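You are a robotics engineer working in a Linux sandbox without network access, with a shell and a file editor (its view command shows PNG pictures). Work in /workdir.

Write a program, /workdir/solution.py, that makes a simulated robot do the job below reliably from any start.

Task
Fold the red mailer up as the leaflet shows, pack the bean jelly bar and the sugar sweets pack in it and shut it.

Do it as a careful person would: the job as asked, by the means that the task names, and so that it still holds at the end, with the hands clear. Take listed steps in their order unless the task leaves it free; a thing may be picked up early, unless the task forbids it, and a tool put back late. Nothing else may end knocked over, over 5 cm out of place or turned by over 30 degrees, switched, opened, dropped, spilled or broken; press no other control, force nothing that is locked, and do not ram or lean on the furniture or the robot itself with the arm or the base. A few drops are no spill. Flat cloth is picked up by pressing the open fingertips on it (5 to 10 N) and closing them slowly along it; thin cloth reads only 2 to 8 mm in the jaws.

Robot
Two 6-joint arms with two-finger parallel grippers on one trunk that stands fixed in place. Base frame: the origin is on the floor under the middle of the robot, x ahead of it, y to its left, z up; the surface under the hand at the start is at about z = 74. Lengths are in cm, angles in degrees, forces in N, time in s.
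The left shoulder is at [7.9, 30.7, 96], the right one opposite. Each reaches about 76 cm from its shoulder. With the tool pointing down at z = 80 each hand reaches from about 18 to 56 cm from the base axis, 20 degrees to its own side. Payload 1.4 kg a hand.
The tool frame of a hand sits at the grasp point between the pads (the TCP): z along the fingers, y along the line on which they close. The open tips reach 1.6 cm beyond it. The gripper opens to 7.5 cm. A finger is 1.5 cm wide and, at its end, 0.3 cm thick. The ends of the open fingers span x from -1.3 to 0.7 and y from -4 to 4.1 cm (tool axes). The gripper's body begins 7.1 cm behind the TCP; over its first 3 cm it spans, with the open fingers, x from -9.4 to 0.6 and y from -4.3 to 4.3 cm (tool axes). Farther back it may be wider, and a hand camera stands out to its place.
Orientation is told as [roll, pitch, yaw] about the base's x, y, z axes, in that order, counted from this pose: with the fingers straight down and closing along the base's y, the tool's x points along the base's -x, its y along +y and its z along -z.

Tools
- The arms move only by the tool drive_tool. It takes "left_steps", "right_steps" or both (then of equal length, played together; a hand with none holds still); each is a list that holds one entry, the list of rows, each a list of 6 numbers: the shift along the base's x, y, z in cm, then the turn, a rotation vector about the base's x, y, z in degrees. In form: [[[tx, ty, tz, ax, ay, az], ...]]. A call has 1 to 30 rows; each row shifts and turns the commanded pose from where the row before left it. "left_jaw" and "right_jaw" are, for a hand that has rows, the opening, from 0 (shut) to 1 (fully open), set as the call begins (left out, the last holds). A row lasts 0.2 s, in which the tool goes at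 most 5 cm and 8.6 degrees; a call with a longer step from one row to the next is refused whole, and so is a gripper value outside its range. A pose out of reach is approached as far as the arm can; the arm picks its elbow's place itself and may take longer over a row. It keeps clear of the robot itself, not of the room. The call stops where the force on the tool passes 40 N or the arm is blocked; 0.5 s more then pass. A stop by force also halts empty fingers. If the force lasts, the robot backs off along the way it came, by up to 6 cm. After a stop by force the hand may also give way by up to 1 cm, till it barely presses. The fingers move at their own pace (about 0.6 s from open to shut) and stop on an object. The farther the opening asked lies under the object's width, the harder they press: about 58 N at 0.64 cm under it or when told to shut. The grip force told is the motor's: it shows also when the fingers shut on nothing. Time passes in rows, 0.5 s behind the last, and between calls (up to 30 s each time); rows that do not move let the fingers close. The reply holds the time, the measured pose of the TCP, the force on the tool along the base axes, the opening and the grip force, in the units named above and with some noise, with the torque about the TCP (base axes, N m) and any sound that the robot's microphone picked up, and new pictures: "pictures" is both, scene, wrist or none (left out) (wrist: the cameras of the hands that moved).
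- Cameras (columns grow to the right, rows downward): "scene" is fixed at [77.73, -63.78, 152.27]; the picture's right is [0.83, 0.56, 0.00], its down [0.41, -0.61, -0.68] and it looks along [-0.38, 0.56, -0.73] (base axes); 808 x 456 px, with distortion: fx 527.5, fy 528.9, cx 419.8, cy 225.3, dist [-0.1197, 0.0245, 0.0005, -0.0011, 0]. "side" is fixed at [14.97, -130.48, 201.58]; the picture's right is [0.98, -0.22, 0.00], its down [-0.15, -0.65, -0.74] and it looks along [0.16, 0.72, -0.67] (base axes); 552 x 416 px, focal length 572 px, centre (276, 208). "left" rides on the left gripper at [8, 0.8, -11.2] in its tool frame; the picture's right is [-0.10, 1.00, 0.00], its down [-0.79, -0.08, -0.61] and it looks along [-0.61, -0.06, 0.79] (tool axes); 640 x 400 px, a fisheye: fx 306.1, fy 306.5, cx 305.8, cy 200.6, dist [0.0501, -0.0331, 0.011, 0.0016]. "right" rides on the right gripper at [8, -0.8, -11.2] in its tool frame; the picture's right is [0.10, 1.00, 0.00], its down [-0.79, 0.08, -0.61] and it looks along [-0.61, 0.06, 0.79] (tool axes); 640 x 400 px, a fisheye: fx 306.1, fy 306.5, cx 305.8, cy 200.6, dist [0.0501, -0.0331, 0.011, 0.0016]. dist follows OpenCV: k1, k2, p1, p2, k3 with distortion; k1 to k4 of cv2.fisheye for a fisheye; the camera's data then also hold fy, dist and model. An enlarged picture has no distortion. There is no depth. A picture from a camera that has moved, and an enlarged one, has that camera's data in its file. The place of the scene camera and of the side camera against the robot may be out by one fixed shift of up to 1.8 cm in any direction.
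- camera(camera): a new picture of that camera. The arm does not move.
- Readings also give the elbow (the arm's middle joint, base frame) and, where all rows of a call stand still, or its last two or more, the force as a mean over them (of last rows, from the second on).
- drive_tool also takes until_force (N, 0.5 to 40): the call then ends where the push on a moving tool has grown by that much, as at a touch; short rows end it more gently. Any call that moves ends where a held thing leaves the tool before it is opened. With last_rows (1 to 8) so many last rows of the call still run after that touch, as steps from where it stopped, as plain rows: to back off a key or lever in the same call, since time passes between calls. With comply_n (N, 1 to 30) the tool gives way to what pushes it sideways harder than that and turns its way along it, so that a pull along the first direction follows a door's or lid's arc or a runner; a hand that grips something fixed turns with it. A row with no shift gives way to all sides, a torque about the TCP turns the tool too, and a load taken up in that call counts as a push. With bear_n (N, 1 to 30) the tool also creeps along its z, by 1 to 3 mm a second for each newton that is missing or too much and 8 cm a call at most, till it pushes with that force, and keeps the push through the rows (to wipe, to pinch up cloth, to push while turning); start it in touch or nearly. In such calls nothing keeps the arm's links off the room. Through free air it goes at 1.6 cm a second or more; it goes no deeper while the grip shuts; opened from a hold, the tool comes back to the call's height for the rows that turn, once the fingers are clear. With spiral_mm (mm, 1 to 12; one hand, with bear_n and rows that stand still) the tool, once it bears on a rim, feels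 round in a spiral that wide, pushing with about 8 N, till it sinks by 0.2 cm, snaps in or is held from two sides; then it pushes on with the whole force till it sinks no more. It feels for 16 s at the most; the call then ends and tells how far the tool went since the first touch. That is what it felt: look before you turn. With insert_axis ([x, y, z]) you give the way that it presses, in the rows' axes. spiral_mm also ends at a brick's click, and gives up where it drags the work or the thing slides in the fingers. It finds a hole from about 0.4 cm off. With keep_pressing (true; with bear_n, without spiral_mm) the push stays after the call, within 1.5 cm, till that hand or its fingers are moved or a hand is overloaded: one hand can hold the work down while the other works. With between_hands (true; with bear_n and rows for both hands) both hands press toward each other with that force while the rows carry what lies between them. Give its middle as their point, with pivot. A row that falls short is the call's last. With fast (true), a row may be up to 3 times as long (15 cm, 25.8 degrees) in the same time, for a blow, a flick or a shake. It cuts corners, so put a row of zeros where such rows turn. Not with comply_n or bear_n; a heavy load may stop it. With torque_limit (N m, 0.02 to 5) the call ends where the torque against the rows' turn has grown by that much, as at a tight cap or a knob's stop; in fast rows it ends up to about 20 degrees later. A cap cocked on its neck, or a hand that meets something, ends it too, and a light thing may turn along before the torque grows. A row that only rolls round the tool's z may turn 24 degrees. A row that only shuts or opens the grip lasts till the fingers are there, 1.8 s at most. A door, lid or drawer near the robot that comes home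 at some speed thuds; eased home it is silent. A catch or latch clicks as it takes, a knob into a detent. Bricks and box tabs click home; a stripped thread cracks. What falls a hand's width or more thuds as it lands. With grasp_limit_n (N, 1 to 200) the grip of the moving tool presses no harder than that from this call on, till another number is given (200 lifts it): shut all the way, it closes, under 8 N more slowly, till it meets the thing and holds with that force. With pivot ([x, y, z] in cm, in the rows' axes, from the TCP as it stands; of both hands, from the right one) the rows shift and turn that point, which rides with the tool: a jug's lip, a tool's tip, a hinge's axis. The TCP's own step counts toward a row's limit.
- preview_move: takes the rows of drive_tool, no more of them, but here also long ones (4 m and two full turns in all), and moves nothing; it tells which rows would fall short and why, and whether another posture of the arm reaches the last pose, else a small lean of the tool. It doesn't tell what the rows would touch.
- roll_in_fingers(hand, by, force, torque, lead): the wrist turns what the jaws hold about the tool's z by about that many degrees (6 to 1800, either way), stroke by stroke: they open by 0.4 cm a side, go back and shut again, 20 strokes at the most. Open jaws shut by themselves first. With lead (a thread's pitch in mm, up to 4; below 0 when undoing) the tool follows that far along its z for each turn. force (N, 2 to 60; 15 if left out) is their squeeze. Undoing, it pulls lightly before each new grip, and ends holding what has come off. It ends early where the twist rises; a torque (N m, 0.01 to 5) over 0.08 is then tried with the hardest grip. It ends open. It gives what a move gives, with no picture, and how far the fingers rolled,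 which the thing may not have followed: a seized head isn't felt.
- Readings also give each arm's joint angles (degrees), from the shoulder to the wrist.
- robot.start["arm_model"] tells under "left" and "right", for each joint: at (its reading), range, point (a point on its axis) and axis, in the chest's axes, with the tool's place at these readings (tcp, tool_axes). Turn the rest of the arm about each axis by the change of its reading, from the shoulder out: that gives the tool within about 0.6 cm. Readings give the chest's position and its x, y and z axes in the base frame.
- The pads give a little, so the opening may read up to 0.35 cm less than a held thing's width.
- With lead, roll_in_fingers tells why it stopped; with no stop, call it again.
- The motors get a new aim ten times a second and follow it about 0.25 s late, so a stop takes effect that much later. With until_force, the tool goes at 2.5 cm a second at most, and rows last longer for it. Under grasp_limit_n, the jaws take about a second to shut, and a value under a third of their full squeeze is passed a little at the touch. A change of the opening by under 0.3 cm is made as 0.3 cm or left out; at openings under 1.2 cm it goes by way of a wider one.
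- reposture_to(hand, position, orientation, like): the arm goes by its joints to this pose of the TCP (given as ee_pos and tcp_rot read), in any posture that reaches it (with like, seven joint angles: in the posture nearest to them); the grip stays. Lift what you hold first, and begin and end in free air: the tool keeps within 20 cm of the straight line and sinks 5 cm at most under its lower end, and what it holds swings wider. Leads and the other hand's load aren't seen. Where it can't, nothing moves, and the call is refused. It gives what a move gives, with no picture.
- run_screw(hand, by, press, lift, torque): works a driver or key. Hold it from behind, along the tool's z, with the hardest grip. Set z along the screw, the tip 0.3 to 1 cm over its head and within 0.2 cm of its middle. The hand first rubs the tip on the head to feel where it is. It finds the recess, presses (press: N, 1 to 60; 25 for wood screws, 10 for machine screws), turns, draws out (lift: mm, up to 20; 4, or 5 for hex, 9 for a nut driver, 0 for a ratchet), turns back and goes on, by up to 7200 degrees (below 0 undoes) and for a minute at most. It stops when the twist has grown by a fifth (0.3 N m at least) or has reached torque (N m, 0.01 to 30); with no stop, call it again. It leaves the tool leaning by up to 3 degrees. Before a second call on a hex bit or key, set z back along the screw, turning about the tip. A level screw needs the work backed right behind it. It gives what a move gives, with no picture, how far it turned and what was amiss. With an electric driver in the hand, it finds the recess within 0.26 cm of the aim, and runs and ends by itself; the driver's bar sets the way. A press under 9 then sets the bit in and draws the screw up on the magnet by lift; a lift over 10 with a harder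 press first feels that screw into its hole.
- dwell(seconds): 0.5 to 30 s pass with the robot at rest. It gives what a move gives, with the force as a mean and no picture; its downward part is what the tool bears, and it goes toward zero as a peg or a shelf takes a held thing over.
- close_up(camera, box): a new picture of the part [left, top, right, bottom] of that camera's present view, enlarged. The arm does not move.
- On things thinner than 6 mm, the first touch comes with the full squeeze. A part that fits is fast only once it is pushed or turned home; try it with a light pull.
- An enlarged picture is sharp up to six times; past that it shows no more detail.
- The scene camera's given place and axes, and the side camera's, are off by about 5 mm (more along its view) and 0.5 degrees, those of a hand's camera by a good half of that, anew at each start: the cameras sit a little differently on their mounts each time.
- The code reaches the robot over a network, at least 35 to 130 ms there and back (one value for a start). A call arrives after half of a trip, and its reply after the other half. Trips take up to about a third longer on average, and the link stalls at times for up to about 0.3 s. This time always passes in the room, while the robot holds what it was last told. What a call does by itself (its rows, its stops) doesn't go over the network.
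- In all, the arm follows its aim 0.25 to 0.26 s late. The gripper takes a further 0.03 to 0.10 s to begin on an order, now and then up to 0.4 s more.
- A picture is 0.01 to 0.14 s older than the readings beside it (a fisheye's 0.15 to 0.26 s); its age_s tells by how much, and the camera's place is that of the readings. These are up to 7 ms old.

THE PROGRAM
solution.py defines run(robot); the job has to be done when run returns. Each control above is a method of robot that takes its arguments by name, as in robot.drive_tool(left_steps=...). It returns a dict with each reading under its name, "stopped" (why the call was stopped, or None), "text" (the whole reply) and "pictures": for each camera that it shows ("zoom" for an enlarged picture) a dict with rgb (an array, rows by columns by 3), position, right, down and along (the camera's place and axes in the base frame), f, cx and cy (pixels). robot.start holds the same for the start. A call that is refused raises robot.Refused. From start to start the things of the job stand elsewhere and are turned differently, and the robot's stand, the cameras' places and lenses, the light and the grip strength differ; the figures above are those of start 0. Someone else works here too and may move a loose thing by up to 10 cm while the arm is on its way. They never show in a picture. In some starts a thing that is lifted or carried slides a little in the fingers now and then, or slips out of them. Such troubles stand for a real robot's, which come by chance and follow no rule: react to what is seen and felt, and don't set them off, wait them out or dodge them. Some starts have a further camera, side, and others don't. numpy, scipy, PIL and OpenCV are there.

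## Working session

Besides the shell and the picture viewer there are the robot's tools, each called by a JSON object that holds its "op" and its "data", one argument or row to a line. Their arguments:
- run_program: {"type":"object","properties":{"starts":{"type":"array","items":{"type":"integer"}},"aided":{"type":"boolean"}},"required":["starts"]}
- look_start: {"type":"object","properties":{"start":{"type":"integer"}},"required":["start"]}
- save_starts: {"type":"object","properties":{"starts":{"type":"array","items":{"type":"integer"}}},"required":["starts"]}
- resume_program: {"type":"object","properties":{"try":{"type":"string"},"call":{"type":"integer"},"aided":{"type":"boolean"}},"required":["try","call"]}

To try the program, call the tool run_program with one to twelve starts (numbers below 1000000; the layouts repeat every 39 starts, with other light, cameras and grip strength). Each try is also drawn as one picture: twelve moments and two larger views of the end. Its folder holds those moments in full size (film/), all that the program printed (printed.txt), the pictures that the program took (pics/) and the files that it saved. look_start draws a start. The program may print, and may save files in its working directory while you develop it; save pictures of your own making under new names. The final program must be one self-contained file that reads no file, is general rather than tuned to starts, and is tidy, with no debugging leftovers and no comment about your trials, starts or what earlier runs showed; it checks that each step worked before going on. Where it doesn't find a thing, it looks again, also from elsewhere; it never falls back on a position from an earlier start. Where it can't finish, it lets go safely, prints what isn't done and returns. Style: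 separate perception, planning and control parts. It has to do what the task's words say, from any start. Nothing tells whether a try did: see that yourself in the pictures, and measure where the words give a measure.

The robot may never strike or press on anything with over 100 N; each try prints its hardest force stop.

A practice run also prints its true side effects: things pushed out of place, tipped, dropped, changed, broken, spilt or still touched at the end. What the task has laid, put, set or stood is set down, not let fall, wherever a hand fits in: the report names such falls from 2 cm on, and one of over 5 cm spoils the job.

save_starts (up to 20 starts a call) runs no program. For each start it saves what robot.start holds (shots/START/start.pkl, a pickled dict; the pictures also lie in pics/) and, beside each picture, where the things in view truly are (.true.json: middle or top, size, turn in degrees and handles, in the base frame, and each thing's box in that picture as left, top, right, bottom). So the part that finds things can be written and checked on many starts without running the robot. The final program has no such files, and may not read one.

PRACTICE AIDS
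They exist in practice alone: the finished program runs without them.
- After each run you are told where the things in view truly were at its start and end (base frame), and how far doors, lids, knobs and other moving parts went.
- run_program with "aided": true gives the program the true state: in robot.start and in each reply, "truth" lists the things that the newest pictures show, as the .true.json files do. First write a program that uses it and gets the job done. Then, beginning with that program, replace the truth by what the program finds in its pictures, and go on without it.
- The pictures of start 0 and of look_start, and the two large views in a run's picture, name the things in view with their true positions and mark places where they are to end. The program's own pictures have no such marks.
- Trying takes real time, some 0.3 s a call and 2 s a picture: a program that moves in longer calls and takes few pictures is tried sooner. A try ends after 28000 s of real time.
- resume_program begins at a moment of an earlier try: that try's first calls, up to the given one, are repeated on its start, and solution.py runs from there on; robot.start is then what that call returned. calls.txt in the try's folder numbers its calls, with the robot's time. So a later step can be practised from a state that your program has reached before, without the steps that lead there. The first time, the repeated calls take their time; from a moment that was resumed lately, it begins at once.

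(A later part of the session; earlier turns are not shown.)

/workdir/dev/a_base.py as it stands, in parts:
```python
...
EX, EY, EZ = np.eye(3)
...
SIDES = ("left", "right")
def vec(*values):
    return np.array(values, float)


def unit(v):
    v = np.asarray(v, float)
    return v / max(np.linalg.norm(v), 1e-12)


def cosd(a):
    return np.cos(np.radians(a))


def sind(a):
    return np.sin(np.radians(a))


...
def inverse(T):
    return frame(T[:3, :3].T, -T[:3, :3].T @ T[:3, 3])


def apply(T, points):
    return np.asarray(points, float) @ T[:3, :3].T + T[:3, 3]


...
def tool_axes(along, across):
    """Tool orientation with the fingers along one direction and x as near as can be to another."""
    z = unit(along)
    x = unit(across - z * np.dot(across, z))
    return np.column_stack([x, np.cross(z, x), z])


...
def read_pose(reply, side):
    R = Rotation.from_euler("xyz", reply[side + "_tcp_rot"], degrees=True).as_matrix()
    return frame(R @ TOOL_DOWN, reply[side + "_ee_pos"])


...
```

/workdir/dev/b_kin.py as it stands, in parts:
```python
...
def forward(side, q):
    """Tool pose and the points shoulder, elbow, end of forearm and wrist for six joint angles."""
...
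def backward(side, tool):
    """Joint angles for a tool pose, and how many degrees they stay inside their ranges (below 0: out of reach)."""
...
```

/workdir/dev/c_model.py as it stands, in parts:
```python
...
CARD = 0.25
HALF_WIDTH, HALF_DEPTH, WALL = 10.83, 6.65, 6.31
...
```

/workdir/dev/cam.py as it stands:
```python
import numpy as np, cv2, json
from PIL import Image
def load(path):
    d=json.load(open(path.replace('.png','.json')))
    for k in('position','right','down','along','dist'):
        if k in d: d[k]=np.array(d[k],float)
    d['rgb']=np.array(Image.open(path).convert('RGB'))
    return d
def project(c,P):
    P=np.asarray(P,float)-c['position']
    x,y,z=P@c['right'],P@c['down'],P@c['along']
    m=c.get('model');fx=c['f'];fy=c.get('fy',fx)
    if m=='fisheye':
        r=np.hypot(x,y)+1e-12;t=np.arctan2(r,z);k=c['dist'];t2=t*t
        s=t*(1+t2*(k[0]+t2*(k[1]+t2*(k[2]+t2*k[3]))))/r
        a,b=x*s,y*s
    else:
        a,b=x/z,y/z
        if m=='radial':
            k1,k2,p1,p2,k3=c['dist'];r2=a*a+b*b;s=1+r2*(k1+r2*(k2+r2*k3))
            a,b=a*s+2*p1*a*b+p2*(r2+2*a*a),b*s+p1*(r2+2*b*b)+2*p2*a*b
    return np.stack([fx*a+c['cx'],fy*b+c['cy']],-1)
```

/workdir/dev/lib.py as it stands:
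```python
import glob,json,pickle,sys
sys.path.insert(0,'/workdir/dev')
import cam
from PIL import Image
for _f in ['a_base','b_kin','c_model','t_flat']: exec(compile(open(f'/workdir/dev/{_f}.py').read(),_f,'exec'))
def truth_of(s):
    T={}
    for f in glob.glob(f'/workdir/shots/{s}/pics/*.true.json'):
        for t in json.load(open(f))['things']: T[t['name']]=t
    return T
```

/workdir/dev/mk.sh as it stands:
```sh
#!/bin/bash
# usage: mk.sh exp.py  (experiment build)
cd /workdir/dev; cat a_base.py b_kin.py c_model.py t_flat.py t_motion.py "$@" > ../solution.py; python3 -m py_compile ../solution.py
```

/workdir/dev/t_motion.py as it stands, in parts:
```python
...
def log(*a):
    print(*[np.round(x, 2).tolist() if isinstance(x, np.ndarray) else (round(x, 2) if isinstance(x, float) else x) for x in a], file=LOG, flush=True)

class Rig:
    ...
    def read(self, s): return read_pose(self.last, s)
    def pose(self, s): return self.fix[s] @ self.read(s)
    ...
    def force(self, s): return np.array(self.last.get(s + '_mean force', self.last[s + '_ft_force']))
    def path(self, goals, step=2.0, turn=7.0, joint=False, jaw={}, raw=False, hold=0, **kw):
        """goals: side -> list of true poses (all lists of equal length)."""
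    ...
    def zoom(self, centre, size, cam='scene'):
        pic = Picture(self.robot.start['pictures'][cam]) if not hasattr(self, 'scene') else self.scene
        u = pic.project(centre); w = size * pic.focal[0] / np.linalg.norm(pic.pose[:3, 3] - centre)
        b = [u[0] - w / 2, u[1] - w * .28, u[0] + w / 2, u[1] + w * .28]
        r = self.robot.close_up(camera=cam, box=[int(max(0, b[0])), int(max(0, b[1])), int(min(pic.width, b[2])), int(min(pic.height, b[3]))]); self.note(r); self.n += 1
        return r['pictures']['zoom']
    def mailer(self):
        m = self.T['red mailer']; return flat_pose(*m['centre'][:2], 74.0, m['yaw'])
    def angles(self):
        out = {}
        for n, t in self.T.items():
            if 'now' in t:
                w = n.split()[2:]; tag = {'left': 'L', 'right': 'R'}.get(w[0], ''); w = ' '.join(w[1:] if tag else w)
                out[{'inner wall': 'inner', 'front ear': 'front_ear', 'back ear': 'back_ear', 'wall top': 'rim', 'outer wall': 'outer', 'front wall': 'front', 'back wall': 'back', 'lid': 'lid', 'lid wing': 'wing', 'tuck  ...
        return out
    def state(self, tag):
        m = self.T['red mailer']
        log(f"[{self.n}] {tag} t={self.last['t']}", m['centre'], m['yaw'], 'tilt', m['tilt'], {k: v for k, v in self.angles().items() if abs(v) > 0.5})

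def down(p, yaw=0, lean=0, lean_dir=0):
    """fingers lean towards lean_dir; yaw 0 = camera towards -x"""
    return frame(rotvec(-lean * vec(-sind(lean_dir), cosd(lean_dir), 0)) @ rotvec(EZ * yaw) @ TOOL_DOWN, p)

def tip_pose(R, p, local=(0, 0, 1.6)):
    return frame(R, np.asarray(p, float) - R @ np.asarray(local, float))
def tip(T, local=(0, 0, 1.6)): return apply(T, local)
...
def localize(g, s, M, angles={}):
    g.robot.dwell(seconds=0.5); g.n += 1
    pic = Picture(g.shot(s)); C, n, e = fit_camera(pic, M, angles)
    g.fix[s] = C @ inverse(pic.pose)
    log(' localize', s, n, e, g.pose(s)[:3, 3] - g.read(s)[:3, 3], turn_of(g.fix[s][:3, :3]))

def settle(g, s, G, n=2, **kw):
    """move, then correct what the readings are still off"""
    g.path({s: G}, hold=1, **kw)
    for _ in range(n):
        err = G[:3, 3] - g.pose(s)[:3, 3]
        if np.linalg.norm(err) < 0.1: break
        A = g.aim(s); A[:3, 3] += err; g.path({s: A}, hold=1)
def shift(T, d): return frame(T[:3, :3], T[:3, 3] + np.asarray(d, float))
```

```bash
cd /workdir; cat > dev/mont.py <<'E'
import sys,glob
from PIL import Image,ImageDraw
# mont.py run pattern cols width [from to]
R=sys.argv[1]
if R=='last': R=sorted(glob.glob('/workdir/runs/*'))[-1]
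fs=sorted(glob.glob(f'{R}/{sys.argv[2]}'));c=int(sys.argv[3]);w=int(sys.argv[4])
if len(sys.argv)>5: fs=fs[int(sys.argv[5]):int(sys.argv[6])]
ims=[Image.open(f).convert('RGB') for f in fs];h=max(int(i.height*w/i.width) for i in ims)
M=Image.new('RGB',(c*w,h*((len(ims)+c-1)//c)))
for k,(f,i) in enumerate(zip(fs,ims)):
    i=i.resize((w,int(i.height*w/i.width)),Image.LANCZOS);d=ImageDraw.Draw(i);n=f.split('/')[-1][:-4];d.rectangle((0,0,7*len(n)+4,13),fill='black');d.text((2,1),n,fill='yellow');M.paste(i,((k%c)*w,(k//c)*h))
M.save('/workdir/tmp/a.png')
E
R=$(ls -d runs/*|tail -1); cat $R/log.txt; python3 dev/mont.py last 'pics/*zoom.png' 3 500
```

```text
 localize left 153 0.37 [0.31, 0.87, -0.56] [0.76, 1.24, 1.5]
press 0 [-2.56, -0.45, 0.41] [0.23, 0.0, 0.51] [-1.95, 1.49, 1.45]
press 0.5 [-2.49, -0.36, 0.11] [0.08, -0.16, 0.48] [-3.09, 2.55, 2.33]
press 1 [-2.47, -0.38, 0.06] [0.08, -0.16, 0.48] [-3.7, 3.86, 4.83]
press 2 [-2.26, -0.34, -0.02] [-0.72, 0.19, 0.34] [-4.75, 5.36, 8.34]
press 3 [-2.06, -0.2, -0.11] [-1.51, 0.54, 0.2] [-4.93, 6.35, 12.4]
press 4 [-1.76, 0.05, -0.16] [-2.43, 0.5, 0.04] [-5.11, 7.63, 14.93]
 localize right 167 0.46 [-0.68, 0.6, -0.39] [-2.52, -5.91, 2.13]
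   shut flat 30 down [25.33, -0.67, 0.14] [1.18, 0.9, 6.57]
   shut flat 30 edge [25.21, -0.67, 0.12] [7.49, 1.25, 7.97]
   shut flat 30 push [24.84, -0.62, 0.08] [9.78, 1.49, 8.25]
[21]  t=25.9 [39.0, -8.4, 74.1] -93.0 tilt 0 {}
   shut flat 30 lift [22.75, -0.17, 1.13] [0.97, 0.74, -2.07]
[23]  t=28.6 [39.0, -8.4, 74.1] -93.0 tilt 0 {}
   shut flat 30 out [25.82, -1.09, 2.0] [-2.22, -3.47, 1.0]
[25]  t=30.7 [39.0, -8.4, 74.1] -93.0 tilt 0 {}
 localize right 181 0.48 [-1.37, 0.96, -1.02] [-2.8, -6.58, 1.74]
   open flat 55 down [25.31, -1.15, 0.05] [-0.8, -2.59, 5.61]
   open flat 55 edge [25.19, -0.02, 0.02] [8.7, 2.06, 5.35]
   open flat 55 push [24.08, -0.79, -0.05] [9.4, 2.36, 5.82]
[36]  t=43.8 [39.1, -8.5, 74.1] -93.0 tilt 0 {}
   open flat 55 lift [22.75, -0.22, 1.01] [1.22, 1.4, -1.97]
[38]  t=46.5 [39.1, -8.5, 74.1] -93.0 tilt 0 {}
   open flat 55 out [25.74, -0.91, 1.98] [-3.17, -3.17, 1.39]
[40]  t=48.6 [39.1, -8.5, 74.1] -93.0 tilt 0 {}
 localize right 217 0.52 [-0.93, 0.81, -0.28] [-2.7, -5.72, 1.94]
   shut edge 35 down [25.29, -0.37, -0.33] [-0.09, -2.81, 6.08]
   shut edge 35 edge [25.24, 0.25, -0.34] [6.72, 0.3, 8.23]
   shut edge 35 push [24.2, -0.09, -0.4] [5.41, -0.19, 6.66]
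[50]  t=62.8 [39.1, -8.6, 74.1] -93.0 tilt 0 {}
   shut edge 35 lift [22.83, -0.31, 1.21] [0.27, 0.0, -2.11]
[52]  t=65.4 [39.1, -8.6, 74.1] -93.0 tilt 0 {}
   shut edge 35 out [25.88, -0.49, 1.95] [-2.31, -3.14, 1.3]
[54]  t=67.5 [39.1, -8.6, 74.1] -93.0 tilt 0 {}
 localize right 133 0.5 [-0.61, 0.98, -0.19] [-1.67, -4.86, 1.92]
   shut vertical down [25.24, -1.05, -0.19] [0.26, -2.78, 6.56]
   shut vertical edge [24.51, -1.08, -0.21] [3.11, -1.85, 5.35]
   shut vertical push [23.71, -1.04, -0.22] [3.86, -2.57, 4.15]
[64]  t=81.9 [39.1, -8.6, 74.1] -93.0 tilt 0 {}
   shut vertical lift [23.48, -0.07, 1.25] [3.37, 0.06, -2.44]
[66]  t=84.6 [39.1, -8.6, 74.1] -93.0 tilt 0 {'rimR': 2.7, 'outerR': 3.8, 'innerR': 2.5}
   shut vertical out [25.49, -0.11, 1.37] [-0.63, 0.83, -1.18]
[68]  t=86.7 [39.1, -8.6, 74.1] -93.0 tilt 0 {'rimR': 0.9, 'innerR': 1.0}
```

View /workdir/tmp/a.png

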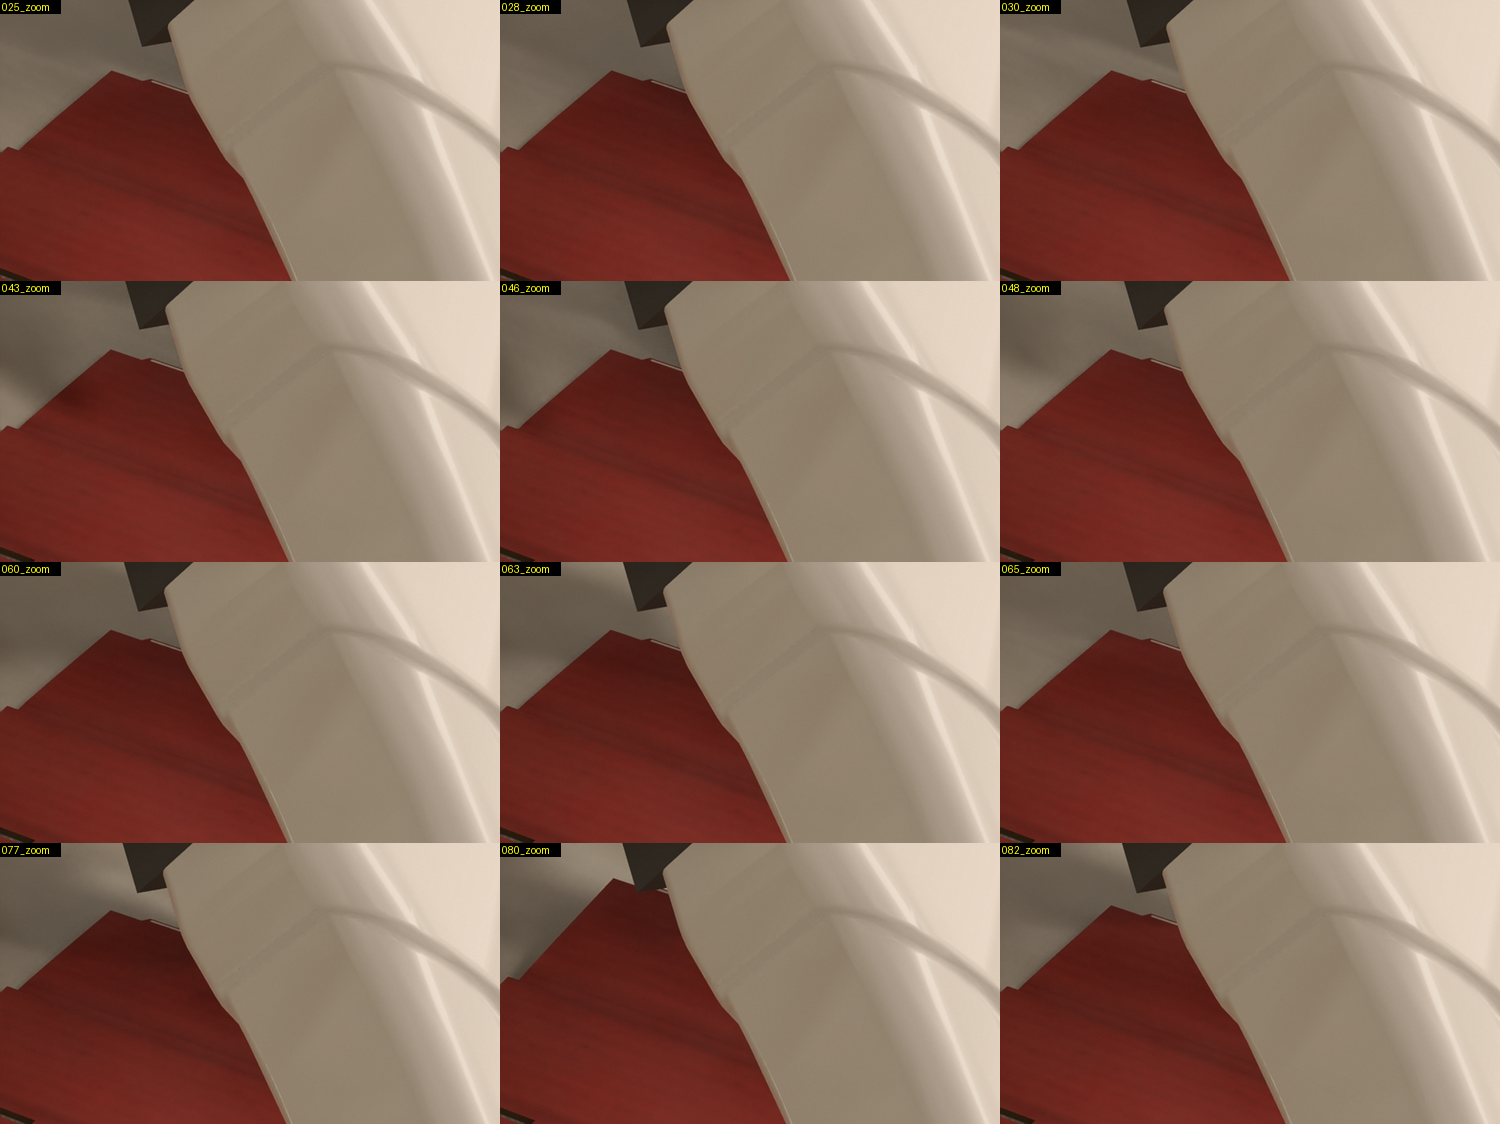

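```bash
cd /workdir; cat > dev/e4.py <<'E'
def run(robot):
    g = Rig(robot); M = g.mailer(); X, Y = M[:3, 0], M[:3, 1]; Mi = inverse(M)
    RL = tool_axes(unit(-EZ + 0.45 * X - 0.15 * Y), -Y)
    H = tip_pose(RL, apply(M, [-7, 3.5, CARD]))
    g.path({'left': shift(H, [0, 0, 7]), 'right': down(apply(M, [12, -12, 16]))}, joint=True, step=4, jaw={'left': 0, 'right': 0})
    localize(g, 'left', M)
    settle(g, 'left', shift(H, [0, 0, 0.6]))
    g.path({'left': shift(H, [0, 0, -3.5])}, step=1, hold=3)
    s = 'right'
    def at(y, z, lean=5): return tip_pose(tool_axes(-cosd(lean) * EZ + sind(lean) * Y, X), apply(M, [7, y, z]))
    def rep(tag):
        g.zoom(apply(M, [0, -3, 3]), 45); g.state(tag); log('      ', apply(Mi, tip(g.pose(s))), g.force(s) @ M[:3, :3])
    def arc(a, r, lean=5): return at(-HALF_DEPTH - r * cosd(a) - .3, r * sind(a) - 0.15 , lean)
    g.path({s: at(-14, 7)}, joint=True, step=4)
    localize(g, s, M)
    settle(g, s, at(-14, .6))
    g.path({s: at(-14, -.7)}, step=.7)
    g.path({s: at(-11.5, -.5)}, step=.5, hold=2); rep('push')
    g.path({s: [at(-11.3, 1.5), at(-10.8, 2.5)]}, step=.4, hold=2); rep('lift')
    g.path({s: [at(-9.5, 3.6), at(-8.5, 4.2)]}, step=.4, hold=2); rep('60')
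    g.path({s: [at(-11, 3.2), at(-14, 2.0)]}, step=1, hold=2); rep('free')
    robot.dwell(seconds=10); rep('later')
    for a, lean in ((90, 15), (110, 30), (130, 45)):
        g.path({s: [arc(b, 4.8, min(lean, max(5, b - 80))) for b in range(50, a + 1, 10)]}, step=.7, hold=2); rep(f'to {a}')
        if a == 110: robot.dwell(seconds=10); rep('held')
        g.path({s: [arc(b, 4.8, min(lean, max(5, b - 80))) for b in range(a, 40, -10)] + [at(-14, 2)]}, step=1, hold=2); rep('free')
        robot.dwell(seconds=10); rep('later')
    robot.dwell(seconds=30); rep('later')
E
dev/mk.sh e4.py
```

```text
(no output)
```

{"op": "run_program", "data": {
  "starts": [12],
  "aided": true
}}

```text
start 12: the program ran to its end; ended at 137 s after 44 calls; force stops 0; side effects: gift is still touched; picture: runs/008_start12/film.png
truly, at the start (base frame, cm): red mailer middle [43.7, -1.0, 74.1], turned -86.0 degrees; bean jelly bar middle [51.2, 23.9, 74.9], turned 130.0 degrees; red mailer inside top [44.1, -1.0, 74.3], turned -86.0 degrees; sugar sweets pack middle [42.2, -33.6, 74.9], turned 109.0 degrees; red mailer right front ear middle [34.9, -15.1, 74.1], turned to -0.0 degrees (shut 90.0, open 0.0); red mailer left front ear middle [33.3, 11.9, 74.1], turned to -0.0 degrees (shut 90.0, open 0.0); red mailer left wall top middle [42.7, 16.5, 74.1], turned to 0.0 degrees (shut 90.0, open 0.0); red mailer left inner wall middle [42.5, 19.9, 74.1], turned to 0.0 degrees (shut 90.0, open 0.0); red mailer left outer wall middle [42.9, 13.0, 74.1], turned to 0.0 degrees (shut 90.0, open 0.0); red mailer front wall middle [34.0, -1.6, 74.1], turned to 0.0 degrees (shut 90.0, open 0.0); red mailer right outer wall middle [44.6, -15.0, 74.1], turned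 to 0.0 degrees (shut 90.0, open 0.0); red mailer right wall top middle [44.8, -18.5, 74.1], turned to 0.0 degrees (shut 90.0, open 0.0); red mailer right inner wall middle [45.0, -21.9, 74.1], turned to 0.0 degrees (shut 90.0, open 0.0); red mailer left back ear middle [52.6, 13.1, 74.1], turned to 0.0 degrees (shut 90.0, open 0.0); red mailer right back ear middle [54.2, -13.9, 74.1], turned to 0.0 degrees (shut 90.0, open 0.0); red mailer back wall middle [53.5, -0.4, 74.1], turned to -0.0 degrees (shut 90.0, open 0.0)
truly, at the end (base frame, cm): red mailer middle [44.2, -1.4, 74.1], turned -85.0 degrees; bean jelly bar middle [51.2, 23.9, 74.9], turned 130.0 degrees; red mailer inside top [44.6, -1.3, 74.3], turned -85.0 degrees; sugar sweets pack middle [42.2, -33.6, 74.9], turned 109.0 degrees; red mailer left outer wall middle [43.0, 12.6, 74.1], turned to 0.0 degrees (shut 90.0, open 0.0); red mailer left back ear middle [52.7, 12.9, 74.2], turned to 0.0 degrees (shut 90.0, open 0.0); red mailer front wall middle [34.4, -2.2, 74.2], turned to 0.3 degrees (shut 90.0, open 0.0); red mailer right front ear middle [35.7, -15.6, 74.2], turned to -0.0 degrees (shut 90.0, open 0.0); red mailer back wall middle [54.0, -0.5, 74.1], turned to 0.0 degrees (shut 90.0, open 0.0); red mailer left wall top middle [42.7, 16.1, 74.2], turned to -0.0 degrees (shut 90.0, open 0.0); red mailer left inner wall middle [42.4, 19.5, 74.2], turned to 0.0 degrees (shut 90.0, open 0.0); red mailer left front ear middle [33.4, 11.3, 74.2], turned to -0.0 degrees (shut 90.0, open 0.0); red mailer left lid wing middle [62.7, 12.3, 74.2], turned to 0.0 degrees (shut 90.0, open 0.0); red mailer right outer wall middle [45.4, -15.3, 74.2], turned to -0.0 degrees (shut 90.0, open 0.0); red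 mailer lid middle [63.6, 0.3, 74.1], turned to -0.0 degrees (shut 90.0, open 0.0); red mailer right wall top middle [45.6, -18.8, 74.2], turned to 0.0 degrees (shut 90.0, open 0.0)
truly, parts that move: red mailer right front ear turns from 90 (shut) to 0 (open) degrees: -0 at the start, -0 to -0 on the way, -0 at the end; red mailer left front ear turns from 90 (shut) to 0 (open) degrees: -0 at the start, -0 to -0 on the way, -0 at the end; red mailer left wall top turns from 90 (shut) to 0 (open) degrees: 0 at the start, 0 to 0 on the way, -0 at the end; red mailer left inner wall turns from 90 (shut) to 0 (open) degrees: 0 at the start, 0 to 0 on the way, 0 at the end; red mailer left outer wall turns from 90 (shut) to 0 (open) degrees: 0 at the start, 0 to 0 on the way, 0 at the end; red mailer front wall turns from 90 (shut) to 0 (open) degrees: 0 at the start, 0 to 0.3 on the way, 0.3 at the end; red mailer right outer wall turns from 90 (shut) to 0 (open) degrees: 0 at the start, 0 to 0 on the way, -0 at the end; red mailer right wall top turns from 90 (shut) to 0 (open) degrees: 0 at the start, 0 to 0 on the way, 0 at the end
```

```bash
cd /workdir; R=$(ls -d runs/*|tail -1); cat $R/log.txt; python3 dev/mont.py last 'pics/*zoom.png' 4 400 0 16
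```

```text
 localize left 146 0.41 [-0.02, 0.78, -0.28] [0.59, 3.81, -1.04]
 localize right 97 0.37 [0.32, -0.11, -0.3] [-0.95, -1.35, 3.34]
[14] push t=18.3 [43.9, -1.2, 74.1] -86.0 tilt 0 {}
       [7.33, -12.83, -0.27] [1.88, -5.33, 3.14]
[16] lift t=21.3 [44.1, -1.3, 74.1] -85.0 tilt 0 {}
       [7.04, -11.36, 1.94] [-0.28, -0.6, -1.99]
[18] 60 t=24.0 [44.1, -1.3, 74.1] -85.0 tilt 0 {}
       [6.9, -8.75, 4.06] [1.92, -3.12, -0.21]
[20] free t=26.5 [44.1, -1.3, 74.1] -85.0 tilt 0 {}
       [7.1, -14.01, 1.69] [-1.96, 2.91, -1.58]
[21] later t=26.5 [44.1, -1.3, 74.1] -85.0 tilt 0 {}
       [7.1, -14.01, 1.69] [-1.96, 2.91, -1.58]
[23] to 90 t=41.2 [44.1, -1.3, 74.1] -85.0 tilt 0 {}
       [7.21, -7.17, 4.24] [-2.25, 3.34, -1.24]
[25] free t=44.3 [44.1, -1.3, 74.1] -85.0 tilt 0 {}
       [7.2, -14.01, 1.65] [-1.88, 3.04, -1.58]
[26] later t=44.3 [44.2, -1.3, 74.1] -85.0 tilt 0 {}
       [7.2, -14.01, 1.65] [-1.88, 3.04, -1.58]
[28] to 110 t=59.8 [44.2, -1.3, 74.1] -85.0 tilt 0 {}
       [7.12, -5.37, 4.03] [-1.99, 2.88, -1.48]
[29] held t=59.8 [44.2, -1.3, 74.1] -85.0 tilt 0 {}
       [7.12, -5.37, 4.03] [-1.99, 2.88, -1.48]
[31] free t=74.5 [44.2, -1.3, 74.1] -85.0 tilt 0 {}
       [7.17, -14.03, 1.81] [-1.8, 3.24, -1.51]
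[32] later t=74.5 [44.2, -1.3, 74.1] -85.0 tilt 0 {}
       [7.17, -14.03, 1.81] [-1.8, 3.24, -1.51]
[34] to 130 t=90.8 [44.2, -1.3, 74.1] -85.0 tilt 0 {}
       [7.01, -3.79, 3.79] [0.62, 0.25, 1.5]
[36] free t=95.4 [44.2, -1.3, 74.1] -85.0 tilt 0 {}
       [7.12, -14.15, 1.72] [-2.14, 2.99, -1.64]
[37] later t=95.4 [44.2, -1.3, 74.1] -85.0 tilt 0 {}
       [7.12, -14.15, 1.72] [-2.14, 2.99, -1.64]
[38] later t=95.4 [44.2, -1.4, 74.1] -85.0 tilt 0 {}
       [7.12, -14.15, 1.72] [-2.14, 2.99, -1.64]
```

View /workdir/tmp/a.png

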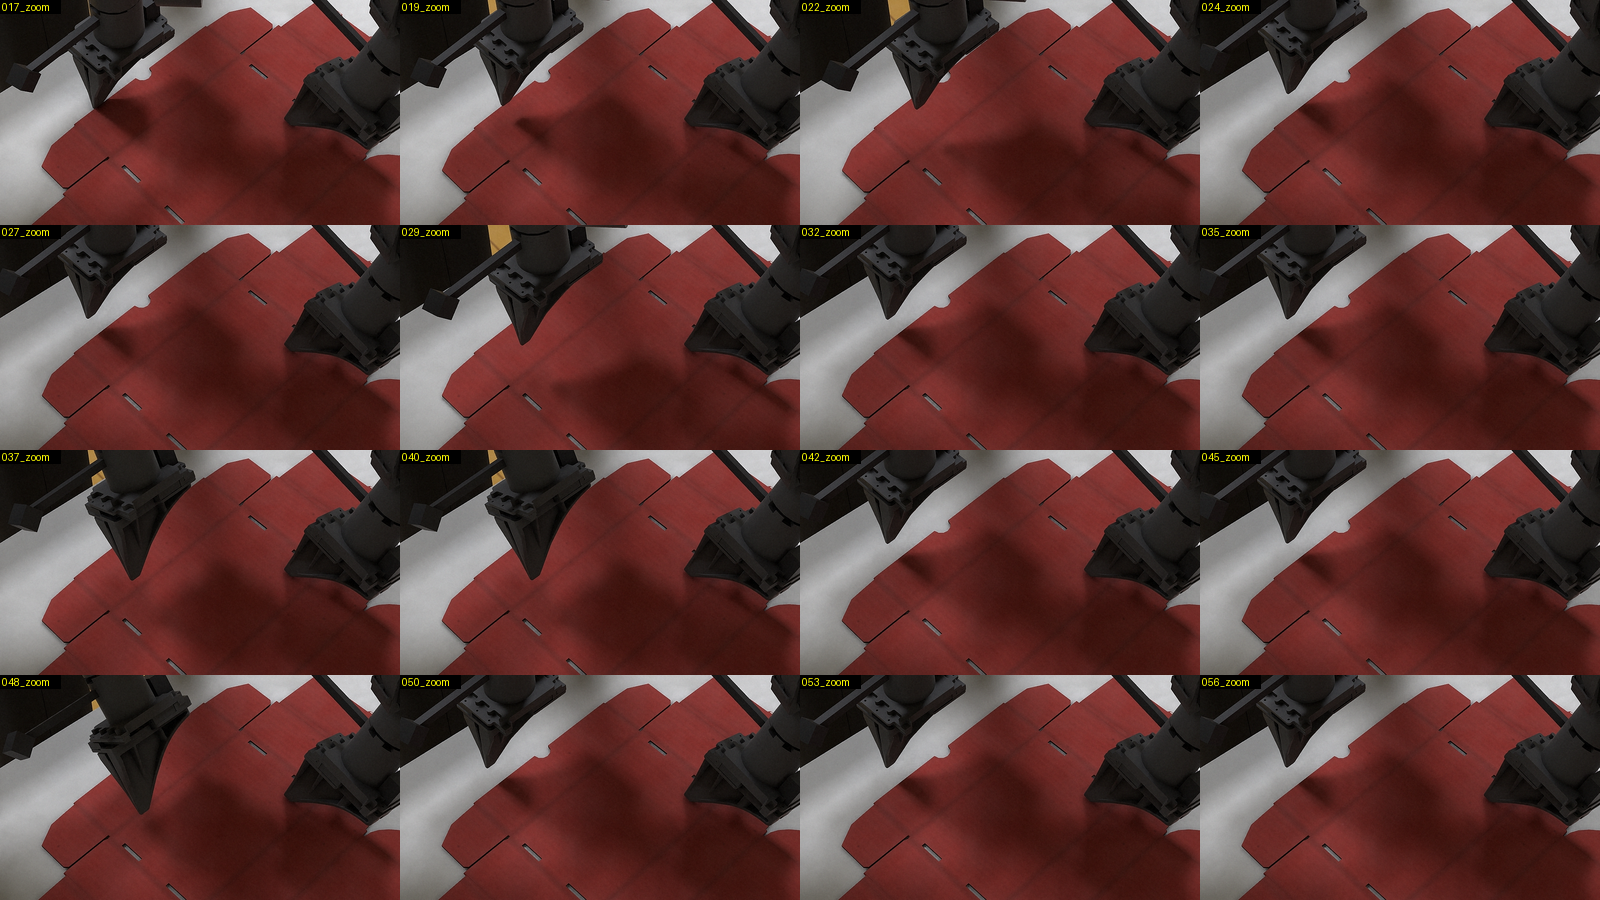

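```bash
cd /workdir; cat > dev/e5.py <<'E'
def run(robot):
    g = Rig(robot); M = g.mailer(); X, Y = M[:3, 0], M[:3, 1]; Mi = inverse(M)
    RL = tool_axes(unit(-EZ + 0.55 * X + 0.1 * Y), -Y)
    H = tip_pose(RL, apply(M, [2, 4.5, CARD]))
    g.path({'left': shift(H, [0, 0, 7]), 'right': down(apply(M, [14, -14, 16]))}, joint=True, step=4, jaw={'left': 0, 'right': 0})
    localize(g, 'left', M)
    settle(g, 'left', shift(H, [0, 0, 0.6]))
    g.path({'left': shift(H, [0, 0, -5])}, step=1, hold=3)
    log(g.force('left'))
    s = 'right'
    def rep(tag):
        g.zoom(apply(M, [3, -9, 3]), 25); g.state(tag); log('      ', apply(Mi, tip(g.pose(s), loc)), g.force(s) @ M[:3, :3])
    first = True
    for name, jaw, which, lean, push in (('inner', 1, 1, 12, 2.5), ('inner', 1, 1, 25, 2.5), ('shut', 0, 0, 0, 2.5), ('shut', 0, 0, 11, 2.5), ('inner', 1, 1, 12, 4), ('shut', 0, 0, 0, 4)):
        R = tool_axes(-cosd(lean) * EZ + sind(lean) * Y, X)
        sy = np.sign(R[:, 1] @ Y)
        loc = vec(0, -sy * 3.75, 1.6) if jaw else vec(0, sy * 0.3, 1.6)
        def at(y, z): return tip_pose(R, apply(M, [4, y, z]), loc)
        g.path({s: at(-14, 6)}, joint=True, step=4, jaw={s: jaw})
        localize(g, s, M)
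        settle(g, s, at(-13.6, .6))
        g.path({s: at(-13.6, -.7)}, step=.7)
        g.path({s: at(-13 + push, -.5)}, step=.5, hold=2); rep(f'{name} {lean} {push} push')
        g.path({s: [at(-13 + push, 1.0), at(-13 + push, 2.2)]}, step=.3, hold=2); rep('lift')
        g.path({s: [at(-14.5, 2.0)]}, step=1, hold=2); rep('free')
        if g.angles()['front'] > 3: break
E
dev/mk.sh e5.py
```

```text
(no output)
```

{"op": "run_program", "data": {
  "starts": [12],
  "aided": true
}}

```text
start 12: the program ran to its end; ended at 99 s after 83 calls; force stops 0; side effects: gift is still touched; picture: runs/009_start12/film.png
truly, at the start (base frame, cm): red mailer middle [43.7, -1.0, 74.1], turned -86.0 degrees; bean jelly bar middle [51.2, 23.9, 74.9], turned 130.0 degrees; red mailer inside top [44.1, -1.0, 74.3], turned -86.0 degrees; sugar sweets pack middle [42.2, -33.6, 74.9], turned 109.0 degrees; red mailer right front ear middle [34.9, -15.1, 74.1], turned to -0.0 degrees (shut 90.0, open 0.0); red mailer left front ear middle [33.3, 11.9, 74.1], turned to -0.0 degrees (shut 90.0, open 0.0); red mailer left wall top middle [42.7, 16.5, 74.1], turned to 0.0 degrees (shut 90.0, open 0.0); red mailer left inner wall middle [42.5, 19.9, 74.1], turned to 0.0 degrees (shut 90.0, open 0.0); red mailer left outer wall middle [42.9, 13.0, 74.1], turned to 0.0 degrees (shut 90.0, open 0.0); red mailer front wall middle [34.0, -1.6, 74.1], turned to 0.0 degrees (shut 90.0, open 0.0); red mailer right outer wall middle [44.6, -15.0, 74.1], turned to 0.0 degrees (shut 90.0, open 0.0); red mailer right wall top middle [44.8, -18.5, 74.1], turned to 0.0 degrees (shut 90.0, open 0.0); red mailer right inner wall middle [45.0, -21.9, 74.1], turned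 to 0.0 degrees (shut 90.0, open 0.0); red mailer left back ear middle [52.6, 13.1, 74.1], turned to 0.0 degrees (shut 90.0, open 0.0); red mailer right back ear middle [54.2, -13.9, 74.1], turned to 0.0 degrees (shut 90.0, open 0.0); red mailer back wall middle [53.5, -0.4, 74.1], turned to -0.0 degrees (shut 90.0, open 0.0)
truly, at the end (base frame, cm): red mailer middle [46.2, -3.6, 74.1], turned -84.0 degrees; bean jelly bar middle [51.2, 23.9, 74.9], turned 130.0 degrees; red mailer inside top [46.6, -3.5, 74.3], turned -84.0 degrees; sugar sweets pack middle [42.4, -33.9, 74.9], turned 106.0 degrees; red mailer back wall middle [56.0, -2.5, 74.1], turned to -0.0 degrees (shut 90.0, open 0.0); red mailer front wall middle [36.5, -4.6, 74.2], turned to 0.5 degrees (shut 90.0, open 0.0); red mailer right front ear middle [38.1, -18.0, 74.2], turned to 0.1 degrees (shut 90.0, open 0.0); red mailer right back ear middle [57.4, -15.9, 74.2], turned to 0.0 degrees (shut 90.0, open 0.0); red mailer lid middle [65.6, -1.4, 74.2], turned to 0.0 degrees (shut 90.0, open 0.0); red mailer right outer wall middle [47.8, -17.5, 74.2], turned to 0.2 degrees (shut 90.0, open 0.0); red mailer left back ear middle [54.4, 10.9, 74.2], turned to 0.0 degrees (shut 90.0, open 0.0); red mailer left outer wall middle [44.7, 10.4, 74.2], turned to 0.2 degrees (shut 90.0, open 0.0); red mailer right wall top middle [48.2, -20.9, 74.2], turned to -0.0 degrees (shut 90.0, open 0.0); red mailer left front ear middle [35.1, 8.8, 74.2], turned to 0.1 degrees (shut 90.0, open 0.0); red mailer right lid wing middle [67.1, -13.4, 74.2], turned to 0.0 degrees (shut 90.0, open 0.0); red mailer left wall top middle [44.3, 13.8, 74.2], turned to -0.0 degrees (shut 90.0, open 0.0)
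truly, parts that move: red mailer right front ear turns from 90 (shut) to 0 (open) degrees: -0 at the start, -0 to 0.1 on the way, 0.1 at the end; red mailer left front ear turns from 90 (shut) to 0 (open) degrees: -0 at the start, -0 to 0.1 on the way, 0.1 at the end; red mailer left wall top turns from 90 (shut) to 0 (open) degrees: 0 at the start, 0 to 0 on the way, -0 at the end; red mailer left inner wall turns from 90 (shut) to 0 (open) degrees: 0 at the start, 0 to 0 on the way, 0 at the end; red mailer left outer wall turns from 90 (shut) to 0 (open) degrees: 0 at the start, 0 to 0.2 on the way, 0.2 at the end; red mailer front wall turns from 90 (shut) to 0 (open) degrees: 0 at the start, 0 to 4.5 on the way, 0.5 at the end; red mailer right outer wall turns from 90 (shut) to 0 (open) degrees: 0 at the start, 0 to 0.2 on the way, 0.2 at the end; red mailer right wall top turns from 90 (shut) to 0 (open) degrees: 0 at the start, 0 to 0 on the way, -0 at the end
```

```bash
cd /workdir; R=$(ls -d runs/*|tail -1); cat $R/log.txt; python3 dev/mont.py last 'pics/*zoom.png' 3 400 0 18
```

```text
 localize left 116 0.34 [0.28, 1.35, -0.97] [2.06, 3.91, -0.92]
[-6.21, 5.64, 12.3]
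 localize right 85 0.34 [-0.43, 0.96, -0.14] [-1.47, -1.03, 3.12]
[16] inner 12 2.5 push t=21.1 [45.1, -2.7, 74.1] -86.0 tilt 0 {}
       [4.12, -12.69, -0.11] [1.5, -7.08, 4.07]
[18] lift t=24.0 [45.1, -2.7, 74.1] -86.0 tilt 0 {}
       [4.94, -12.64, 0.74] [-1.91, -0.29, -5.74]
[20] free t=26.1 [45.1, -2.7, 74.1] -86.0 tilt 0 {}
       [3.99, -14.5, 1.72] [-1.99, 2.9, -0.94]
 localize right 119 0.34 [-1.01, 1.38, -0.09] [-2.09, -1.08, 2.77]
[29] inner 25 2.5 push t=35.4 [45.1, -2.7, 74.1] -86.0 tilt 0 {}
       [4.24, -12.81, -0.11] [0.9, -8.12, 8.23]
[31] lift t=38.3 [45.3, -2.8, 74.1] -86.0 tilt 0 {'front': 0.6}
       [4.4, -11.38, 1.49] [-0.41, 0.02, -2.08]
[33] free t=40.5 [45.3, -2.8, 74.1] -86.0 tilt 0 {'front': 0.6}
       [4.23, -14.62, 1.52] [-2.52, 2.73, -1.77]
 localize right 66 0.36 [-1.29, 1.26, -0.16] [-0.3, -1.12, 3.27]
[42] shut 0 2.5 push t=50.2 [45.3, -2.9, 74.1] -86.0 tilt 0 {}
       [4.1, -12.8, -0.09] [1.44, -7.93, 3.79]
[44] lift t=53.2 [45.4, -2.9, 74.1] -85.0 tilt 0 {'front': 1.0}
       [4.13, -11.14, 1.64] [-0.55, 0.11, -1.78]
[46] free t=55.5 [45.4, -2.9, 74.1] -85.0 tilt 0 {'front': 1.0}
       [4.06, -14.6, 1.62] [-2.64, 3.54, -1.79]
 localize right 64 0.4 [-1.34, 1.77, -0.38] [-1.17, -1.35, 2.64]
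[54] shut 11 2.5 push t=63.9 [45.4, -3.0, 74.1] -85.0 tilt 0 {'front': 0.9}
       [4.11, -12.57, -0.32] [0.72, -7.79, 5.44]
[56] lift t=66.8 [45.6, -3.1, 74.1] -85.0 tilt 0 {'front': 1.3}
       [4.13, -11.1, 1.48] [-0.25, -0.36, -2.37]
[58] free t=69.0 [45.6, -3.1, 74.1] -85.0 tilt 0 {'front': 1.3}
       [4.11, -14.54, 1.73] [-2.26, 3.4, -1.6]
 localize right 75 0.39 [-1.65, 2.14, -0.32] [-1.42, -1.16, 2.67]
[67] inner 12 4 push t=78.8 [45.7, -3.1, 74.2] -85.0 tilt 0 {'front': 1.2}
       [4.51, -12.62, -0.33] [1.47, -8.99, 4.24]
[69] lift t=81.8 [45.9, -3.1, 74.3] -85.0 tilt 1 {'front': 3.9, 'back': 1.3}
       [4.74, -12.37, 0.57] [-1.19, -3.94, -4.57]
[71] free t=84.1 [45.9, -3.3, 74.1] -84.0 tilt 0 {'front': 1.0}
       [4.2, -14.52, 1.67] [-2.22, 2.98, -1.57]
 localize right 61 0.42 [-1.92, 1.82, -0.38] [0.16, -1.23, 2.07]
[79] shut 0 4 push t=93.1 [45.9, -3.4, 74.1] -84.0 tilt 0 {'front': 0.8}
       [4.01, -12.72, -0.28] [0.67, -9.18, 3.06]
[81] lift t=96.0 [46.2, -3.5, 74.3] -84.0 tilt 1 {'front': 4.5, 'back': 1.4}
       [4.34, -12.34, 0.73] [-1.09, -4.72, -3.6]
[83] free t=98.4 [46.2, -3.6, 74.1] -84.0 tilt 0 {}
       [4.14, -14.75, 1.65] [-2.21, 3.43, -1.71]
```

View /workdir/tmp/a.png

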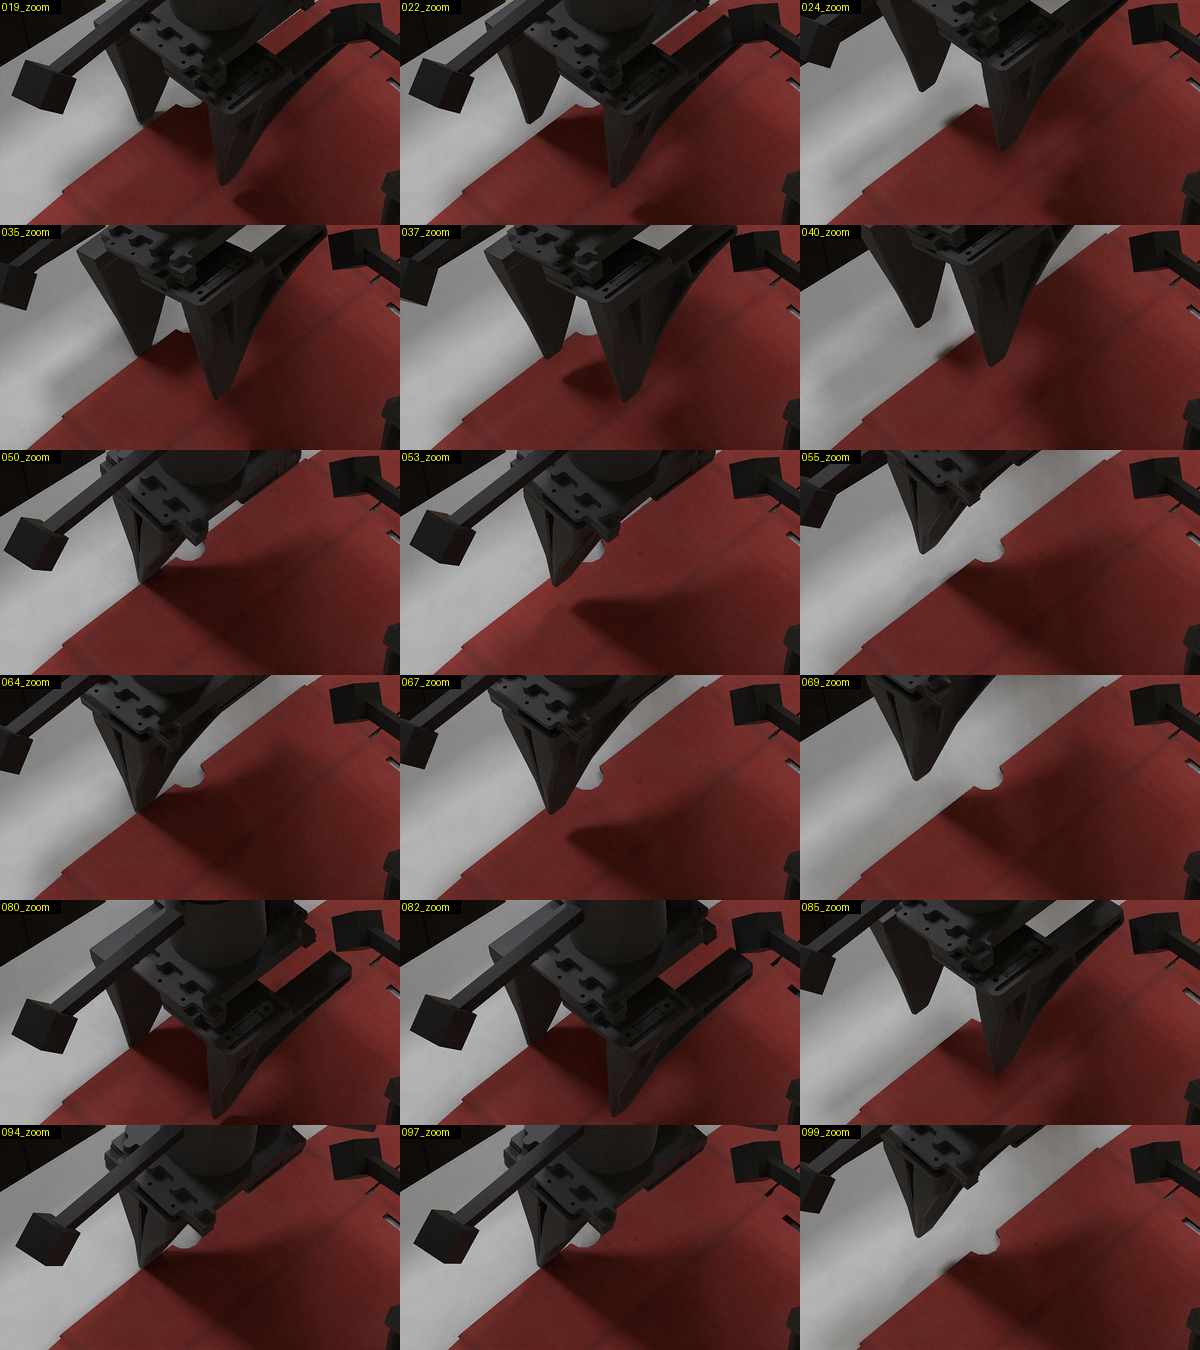

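```bash
cd /workdir; cat >> dev/b_kin.py <<'E'


def jacobian(side, q):
    """Shift (cm) and turn (radians) of the tool for each radian of each joint."""
    tool = forward(side, q)[0]
    columns = []
    for step in np.eye(6) * 0.01:
        moved = forward(side, q + step)[0]
        spin = moved[:3, :3] @ tool[:3, :3].T
        columns.append(np.r_[moved[:3, 3] - tool[:3, 3], spin[2, 1], spin[0, 2], spin[1, 0]])
    return np.array(columns).T / np.radians(0.01)
E
cat > tmp/stiff.py <<'E'
exec(open('dev/lib.py').read())
np.set_printoptions(suppress=True,linewidth=200)
for run in('runs/005_start12','runs/005_start8'):
    data,st=pickle.load(open(run+'/data.pkl','rb'))
    for side in SIDES:
        E=[];Tq=[]
        for s,r,cmd in data:
            if s!=side: continue
            q=backward(s,read_pose(r,s))[0];J=jacobian(s,q);J[:3]/=100
            Tq.append(-J.T@np.r_[r[s+'_mean force'],r[s+'_torque']]);E.append(np.radians(backward(s,cmd)[0]-q))
        E=np.array(E);Tq=np.array(Tq)
        print(side)
        for j in range(6):
            k=np.polyfit(E[:,j],Tq[:,j],1);print('  j',j,'K %.1f off %.2f res %.2f | err mean %.2f rms %.2f deg, tq rms %.2f'%(*k,np.std(Tq[:,j]-np.polyval(k,E[:,j])),np.degrees(E[:,j].mean()),np.degrees(np.sqrt((E[:,j]**2).mean())),np.sqrt((Tq[:,j]**2).mean())))
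E
python3 tmp/stiff.py
```

```text
left
  j 0 K 31.1 off -0.01 res 0.16 | err mean 0.03 rms 0.16 deg, tq rms 0.18
  j 1 K -7.7 off 0.78 res 0.24 | err mean 0.47 rms 0.77 deg, tq rms 0.76
  j 2 K -18.7 off 0.80 res 0.64 | err mean 0.30 rms 0.50 deg, tq rms 0.96
  j 3 K 14.9 off 0.43 res 0.72 | err mean -0.30 rms 0.50 deg, tq rms 0.81
  j 4 K -8.8 off -0.00 res 0.09 | err mean -0.03 rms 0.39 deg, tq rms 0.11
  j 5 K -2.1 off -0.01 res 0.05 | err mean 0.03 rms 0.30 deg, tq rms 0.06
right
  j 0 K 48.8 off -0.08 res 0.24 | err mean 0.03 rms 0.16 deg, tq rms 0.28
  j 1 K 9.8 off 0.60 res 0.19 | err mean 0.38 rms 0.61 deg, tq rms 0.69
  j 2 K -11.4 off 0.75 res 0.38 | err mean 0.49 rms 0.66 deg, tq rms 0.76
  j 3 K 14.1 off 0.38 res 0.41 | err mean -0.42 rms 0.55 deg, tq rms 0.50
  j 4 K -8.8 off -0.00 res 0.07 | err mean -0.02 rms 0.33 deg, tq rms 0.09
  j 5 K 3.1 off 0.01 res 0.06 | err mean 0.10 rms 0.37 deg, tq rms 0.07
left
  j 0 K 14.8 off 0.08 res 0.28 | err mean -0.09 rms 0.19 deg, tq rms 0.29
  j 1 K 0.8 off 0.60 res 0.42 | err mean 0.41 rms 0.80 deg, tq rms 0.74
  j 2 K 0.9 off 0.63 res 0.83 | err mean 0.09 rms 0.47 deg, tq rms 1.04
  j 3 K -4.8 off 0.32 res 0.82 | err mean -0.19 rms 0.38 deg, tq rms 0.89
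  j 4 K -6.5 off 0.02 res 0.10 | err mean -0.04 rms 0.44 deg, tq rms 0.11
  j 5 K -5.3 off -0.05 res 0.12 | err mean -0.06 rms 0.31 deg, tq rms 0.13
right
  j 0 K 30.0 off -0.05 res 0.13 | err mean 0.03 rms 0.19 deg, tq rms 0.17
  j 1 K 1.8 off 0.59 res 0.14 | err mean 0.61 rms 0.64 deg, tq rms 0.63
  j 2 K -1.3 off 0.46 res 0.21 | err mean 0.32 rms 0.47 deg, tq rms 0.50
  j 3 K 1.3 off 0.06 res 0.14 | err mean -0.33 rms 0.42 deg, tq rms 0.15
  j 4 K -4.9 off 0.00 res 0.11 | err mean 0.10 rms 0.44 deg, tq rms 0.11
  j 5 K 3.3 off 0.01 res 0.05 | err mean 0.04 rms 0.29 deg, tq rms 0.05
```

```bash
cd /workdir; cat > dev/e6.py <<'E'
def run(robot):
    g = Rig(robot); data = []
    s = 'left'
    g.path({s: down(vec(30, 38, 86))}, joint=True, step=4, jaw={s: 0})
    for p, yaw, lean, ld in (((32, 38), 0, 0, 0), ((33, 8), -40, 30, -60), ((42, 42), 60, 35, 30)):
        H = tip_pose(down(0, yaw, lean, ld)[:3, :3], vec(*p, 74))
        g.path({s: shift(H, [0, 0, 5])}, joint=True, step=3)
        g.path({s: shift(H, [0, 0, 1])}, step=1)
        for d in ([0, 0, 0], [0, 0, -1], [0, 0, -2], [0, 0, -3], [0, 0, -4], [0, 0, -5], [1.2, 0, -5], [-1.2, 0, -5], [0, 1.2, -5], [0, -1.2, -5], [0, 0, -5], [0, 0, -5], [0, 0, -3], [0, 0, -1]):
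            r = g.path({s: shift(H, d)}, step=1, hold=4)
            data.append((g.cmd[s], g.read(s), r[s + '_mean force'], r[s + '_torque']))
            log(d, tip(g.read(s)) - tip(H), backward(s, g.cmd[s])[0] - backward(s, g.read(s))[0], g.force(s), r[s + '_torque'])
        g.path({s: shift(H, [0, 0, 6])}, step=2)
    pickle.dump(data, open('data.pkl', 'wb'))
E
dev/mk.sh e6.py
```

```text
(no output)
```

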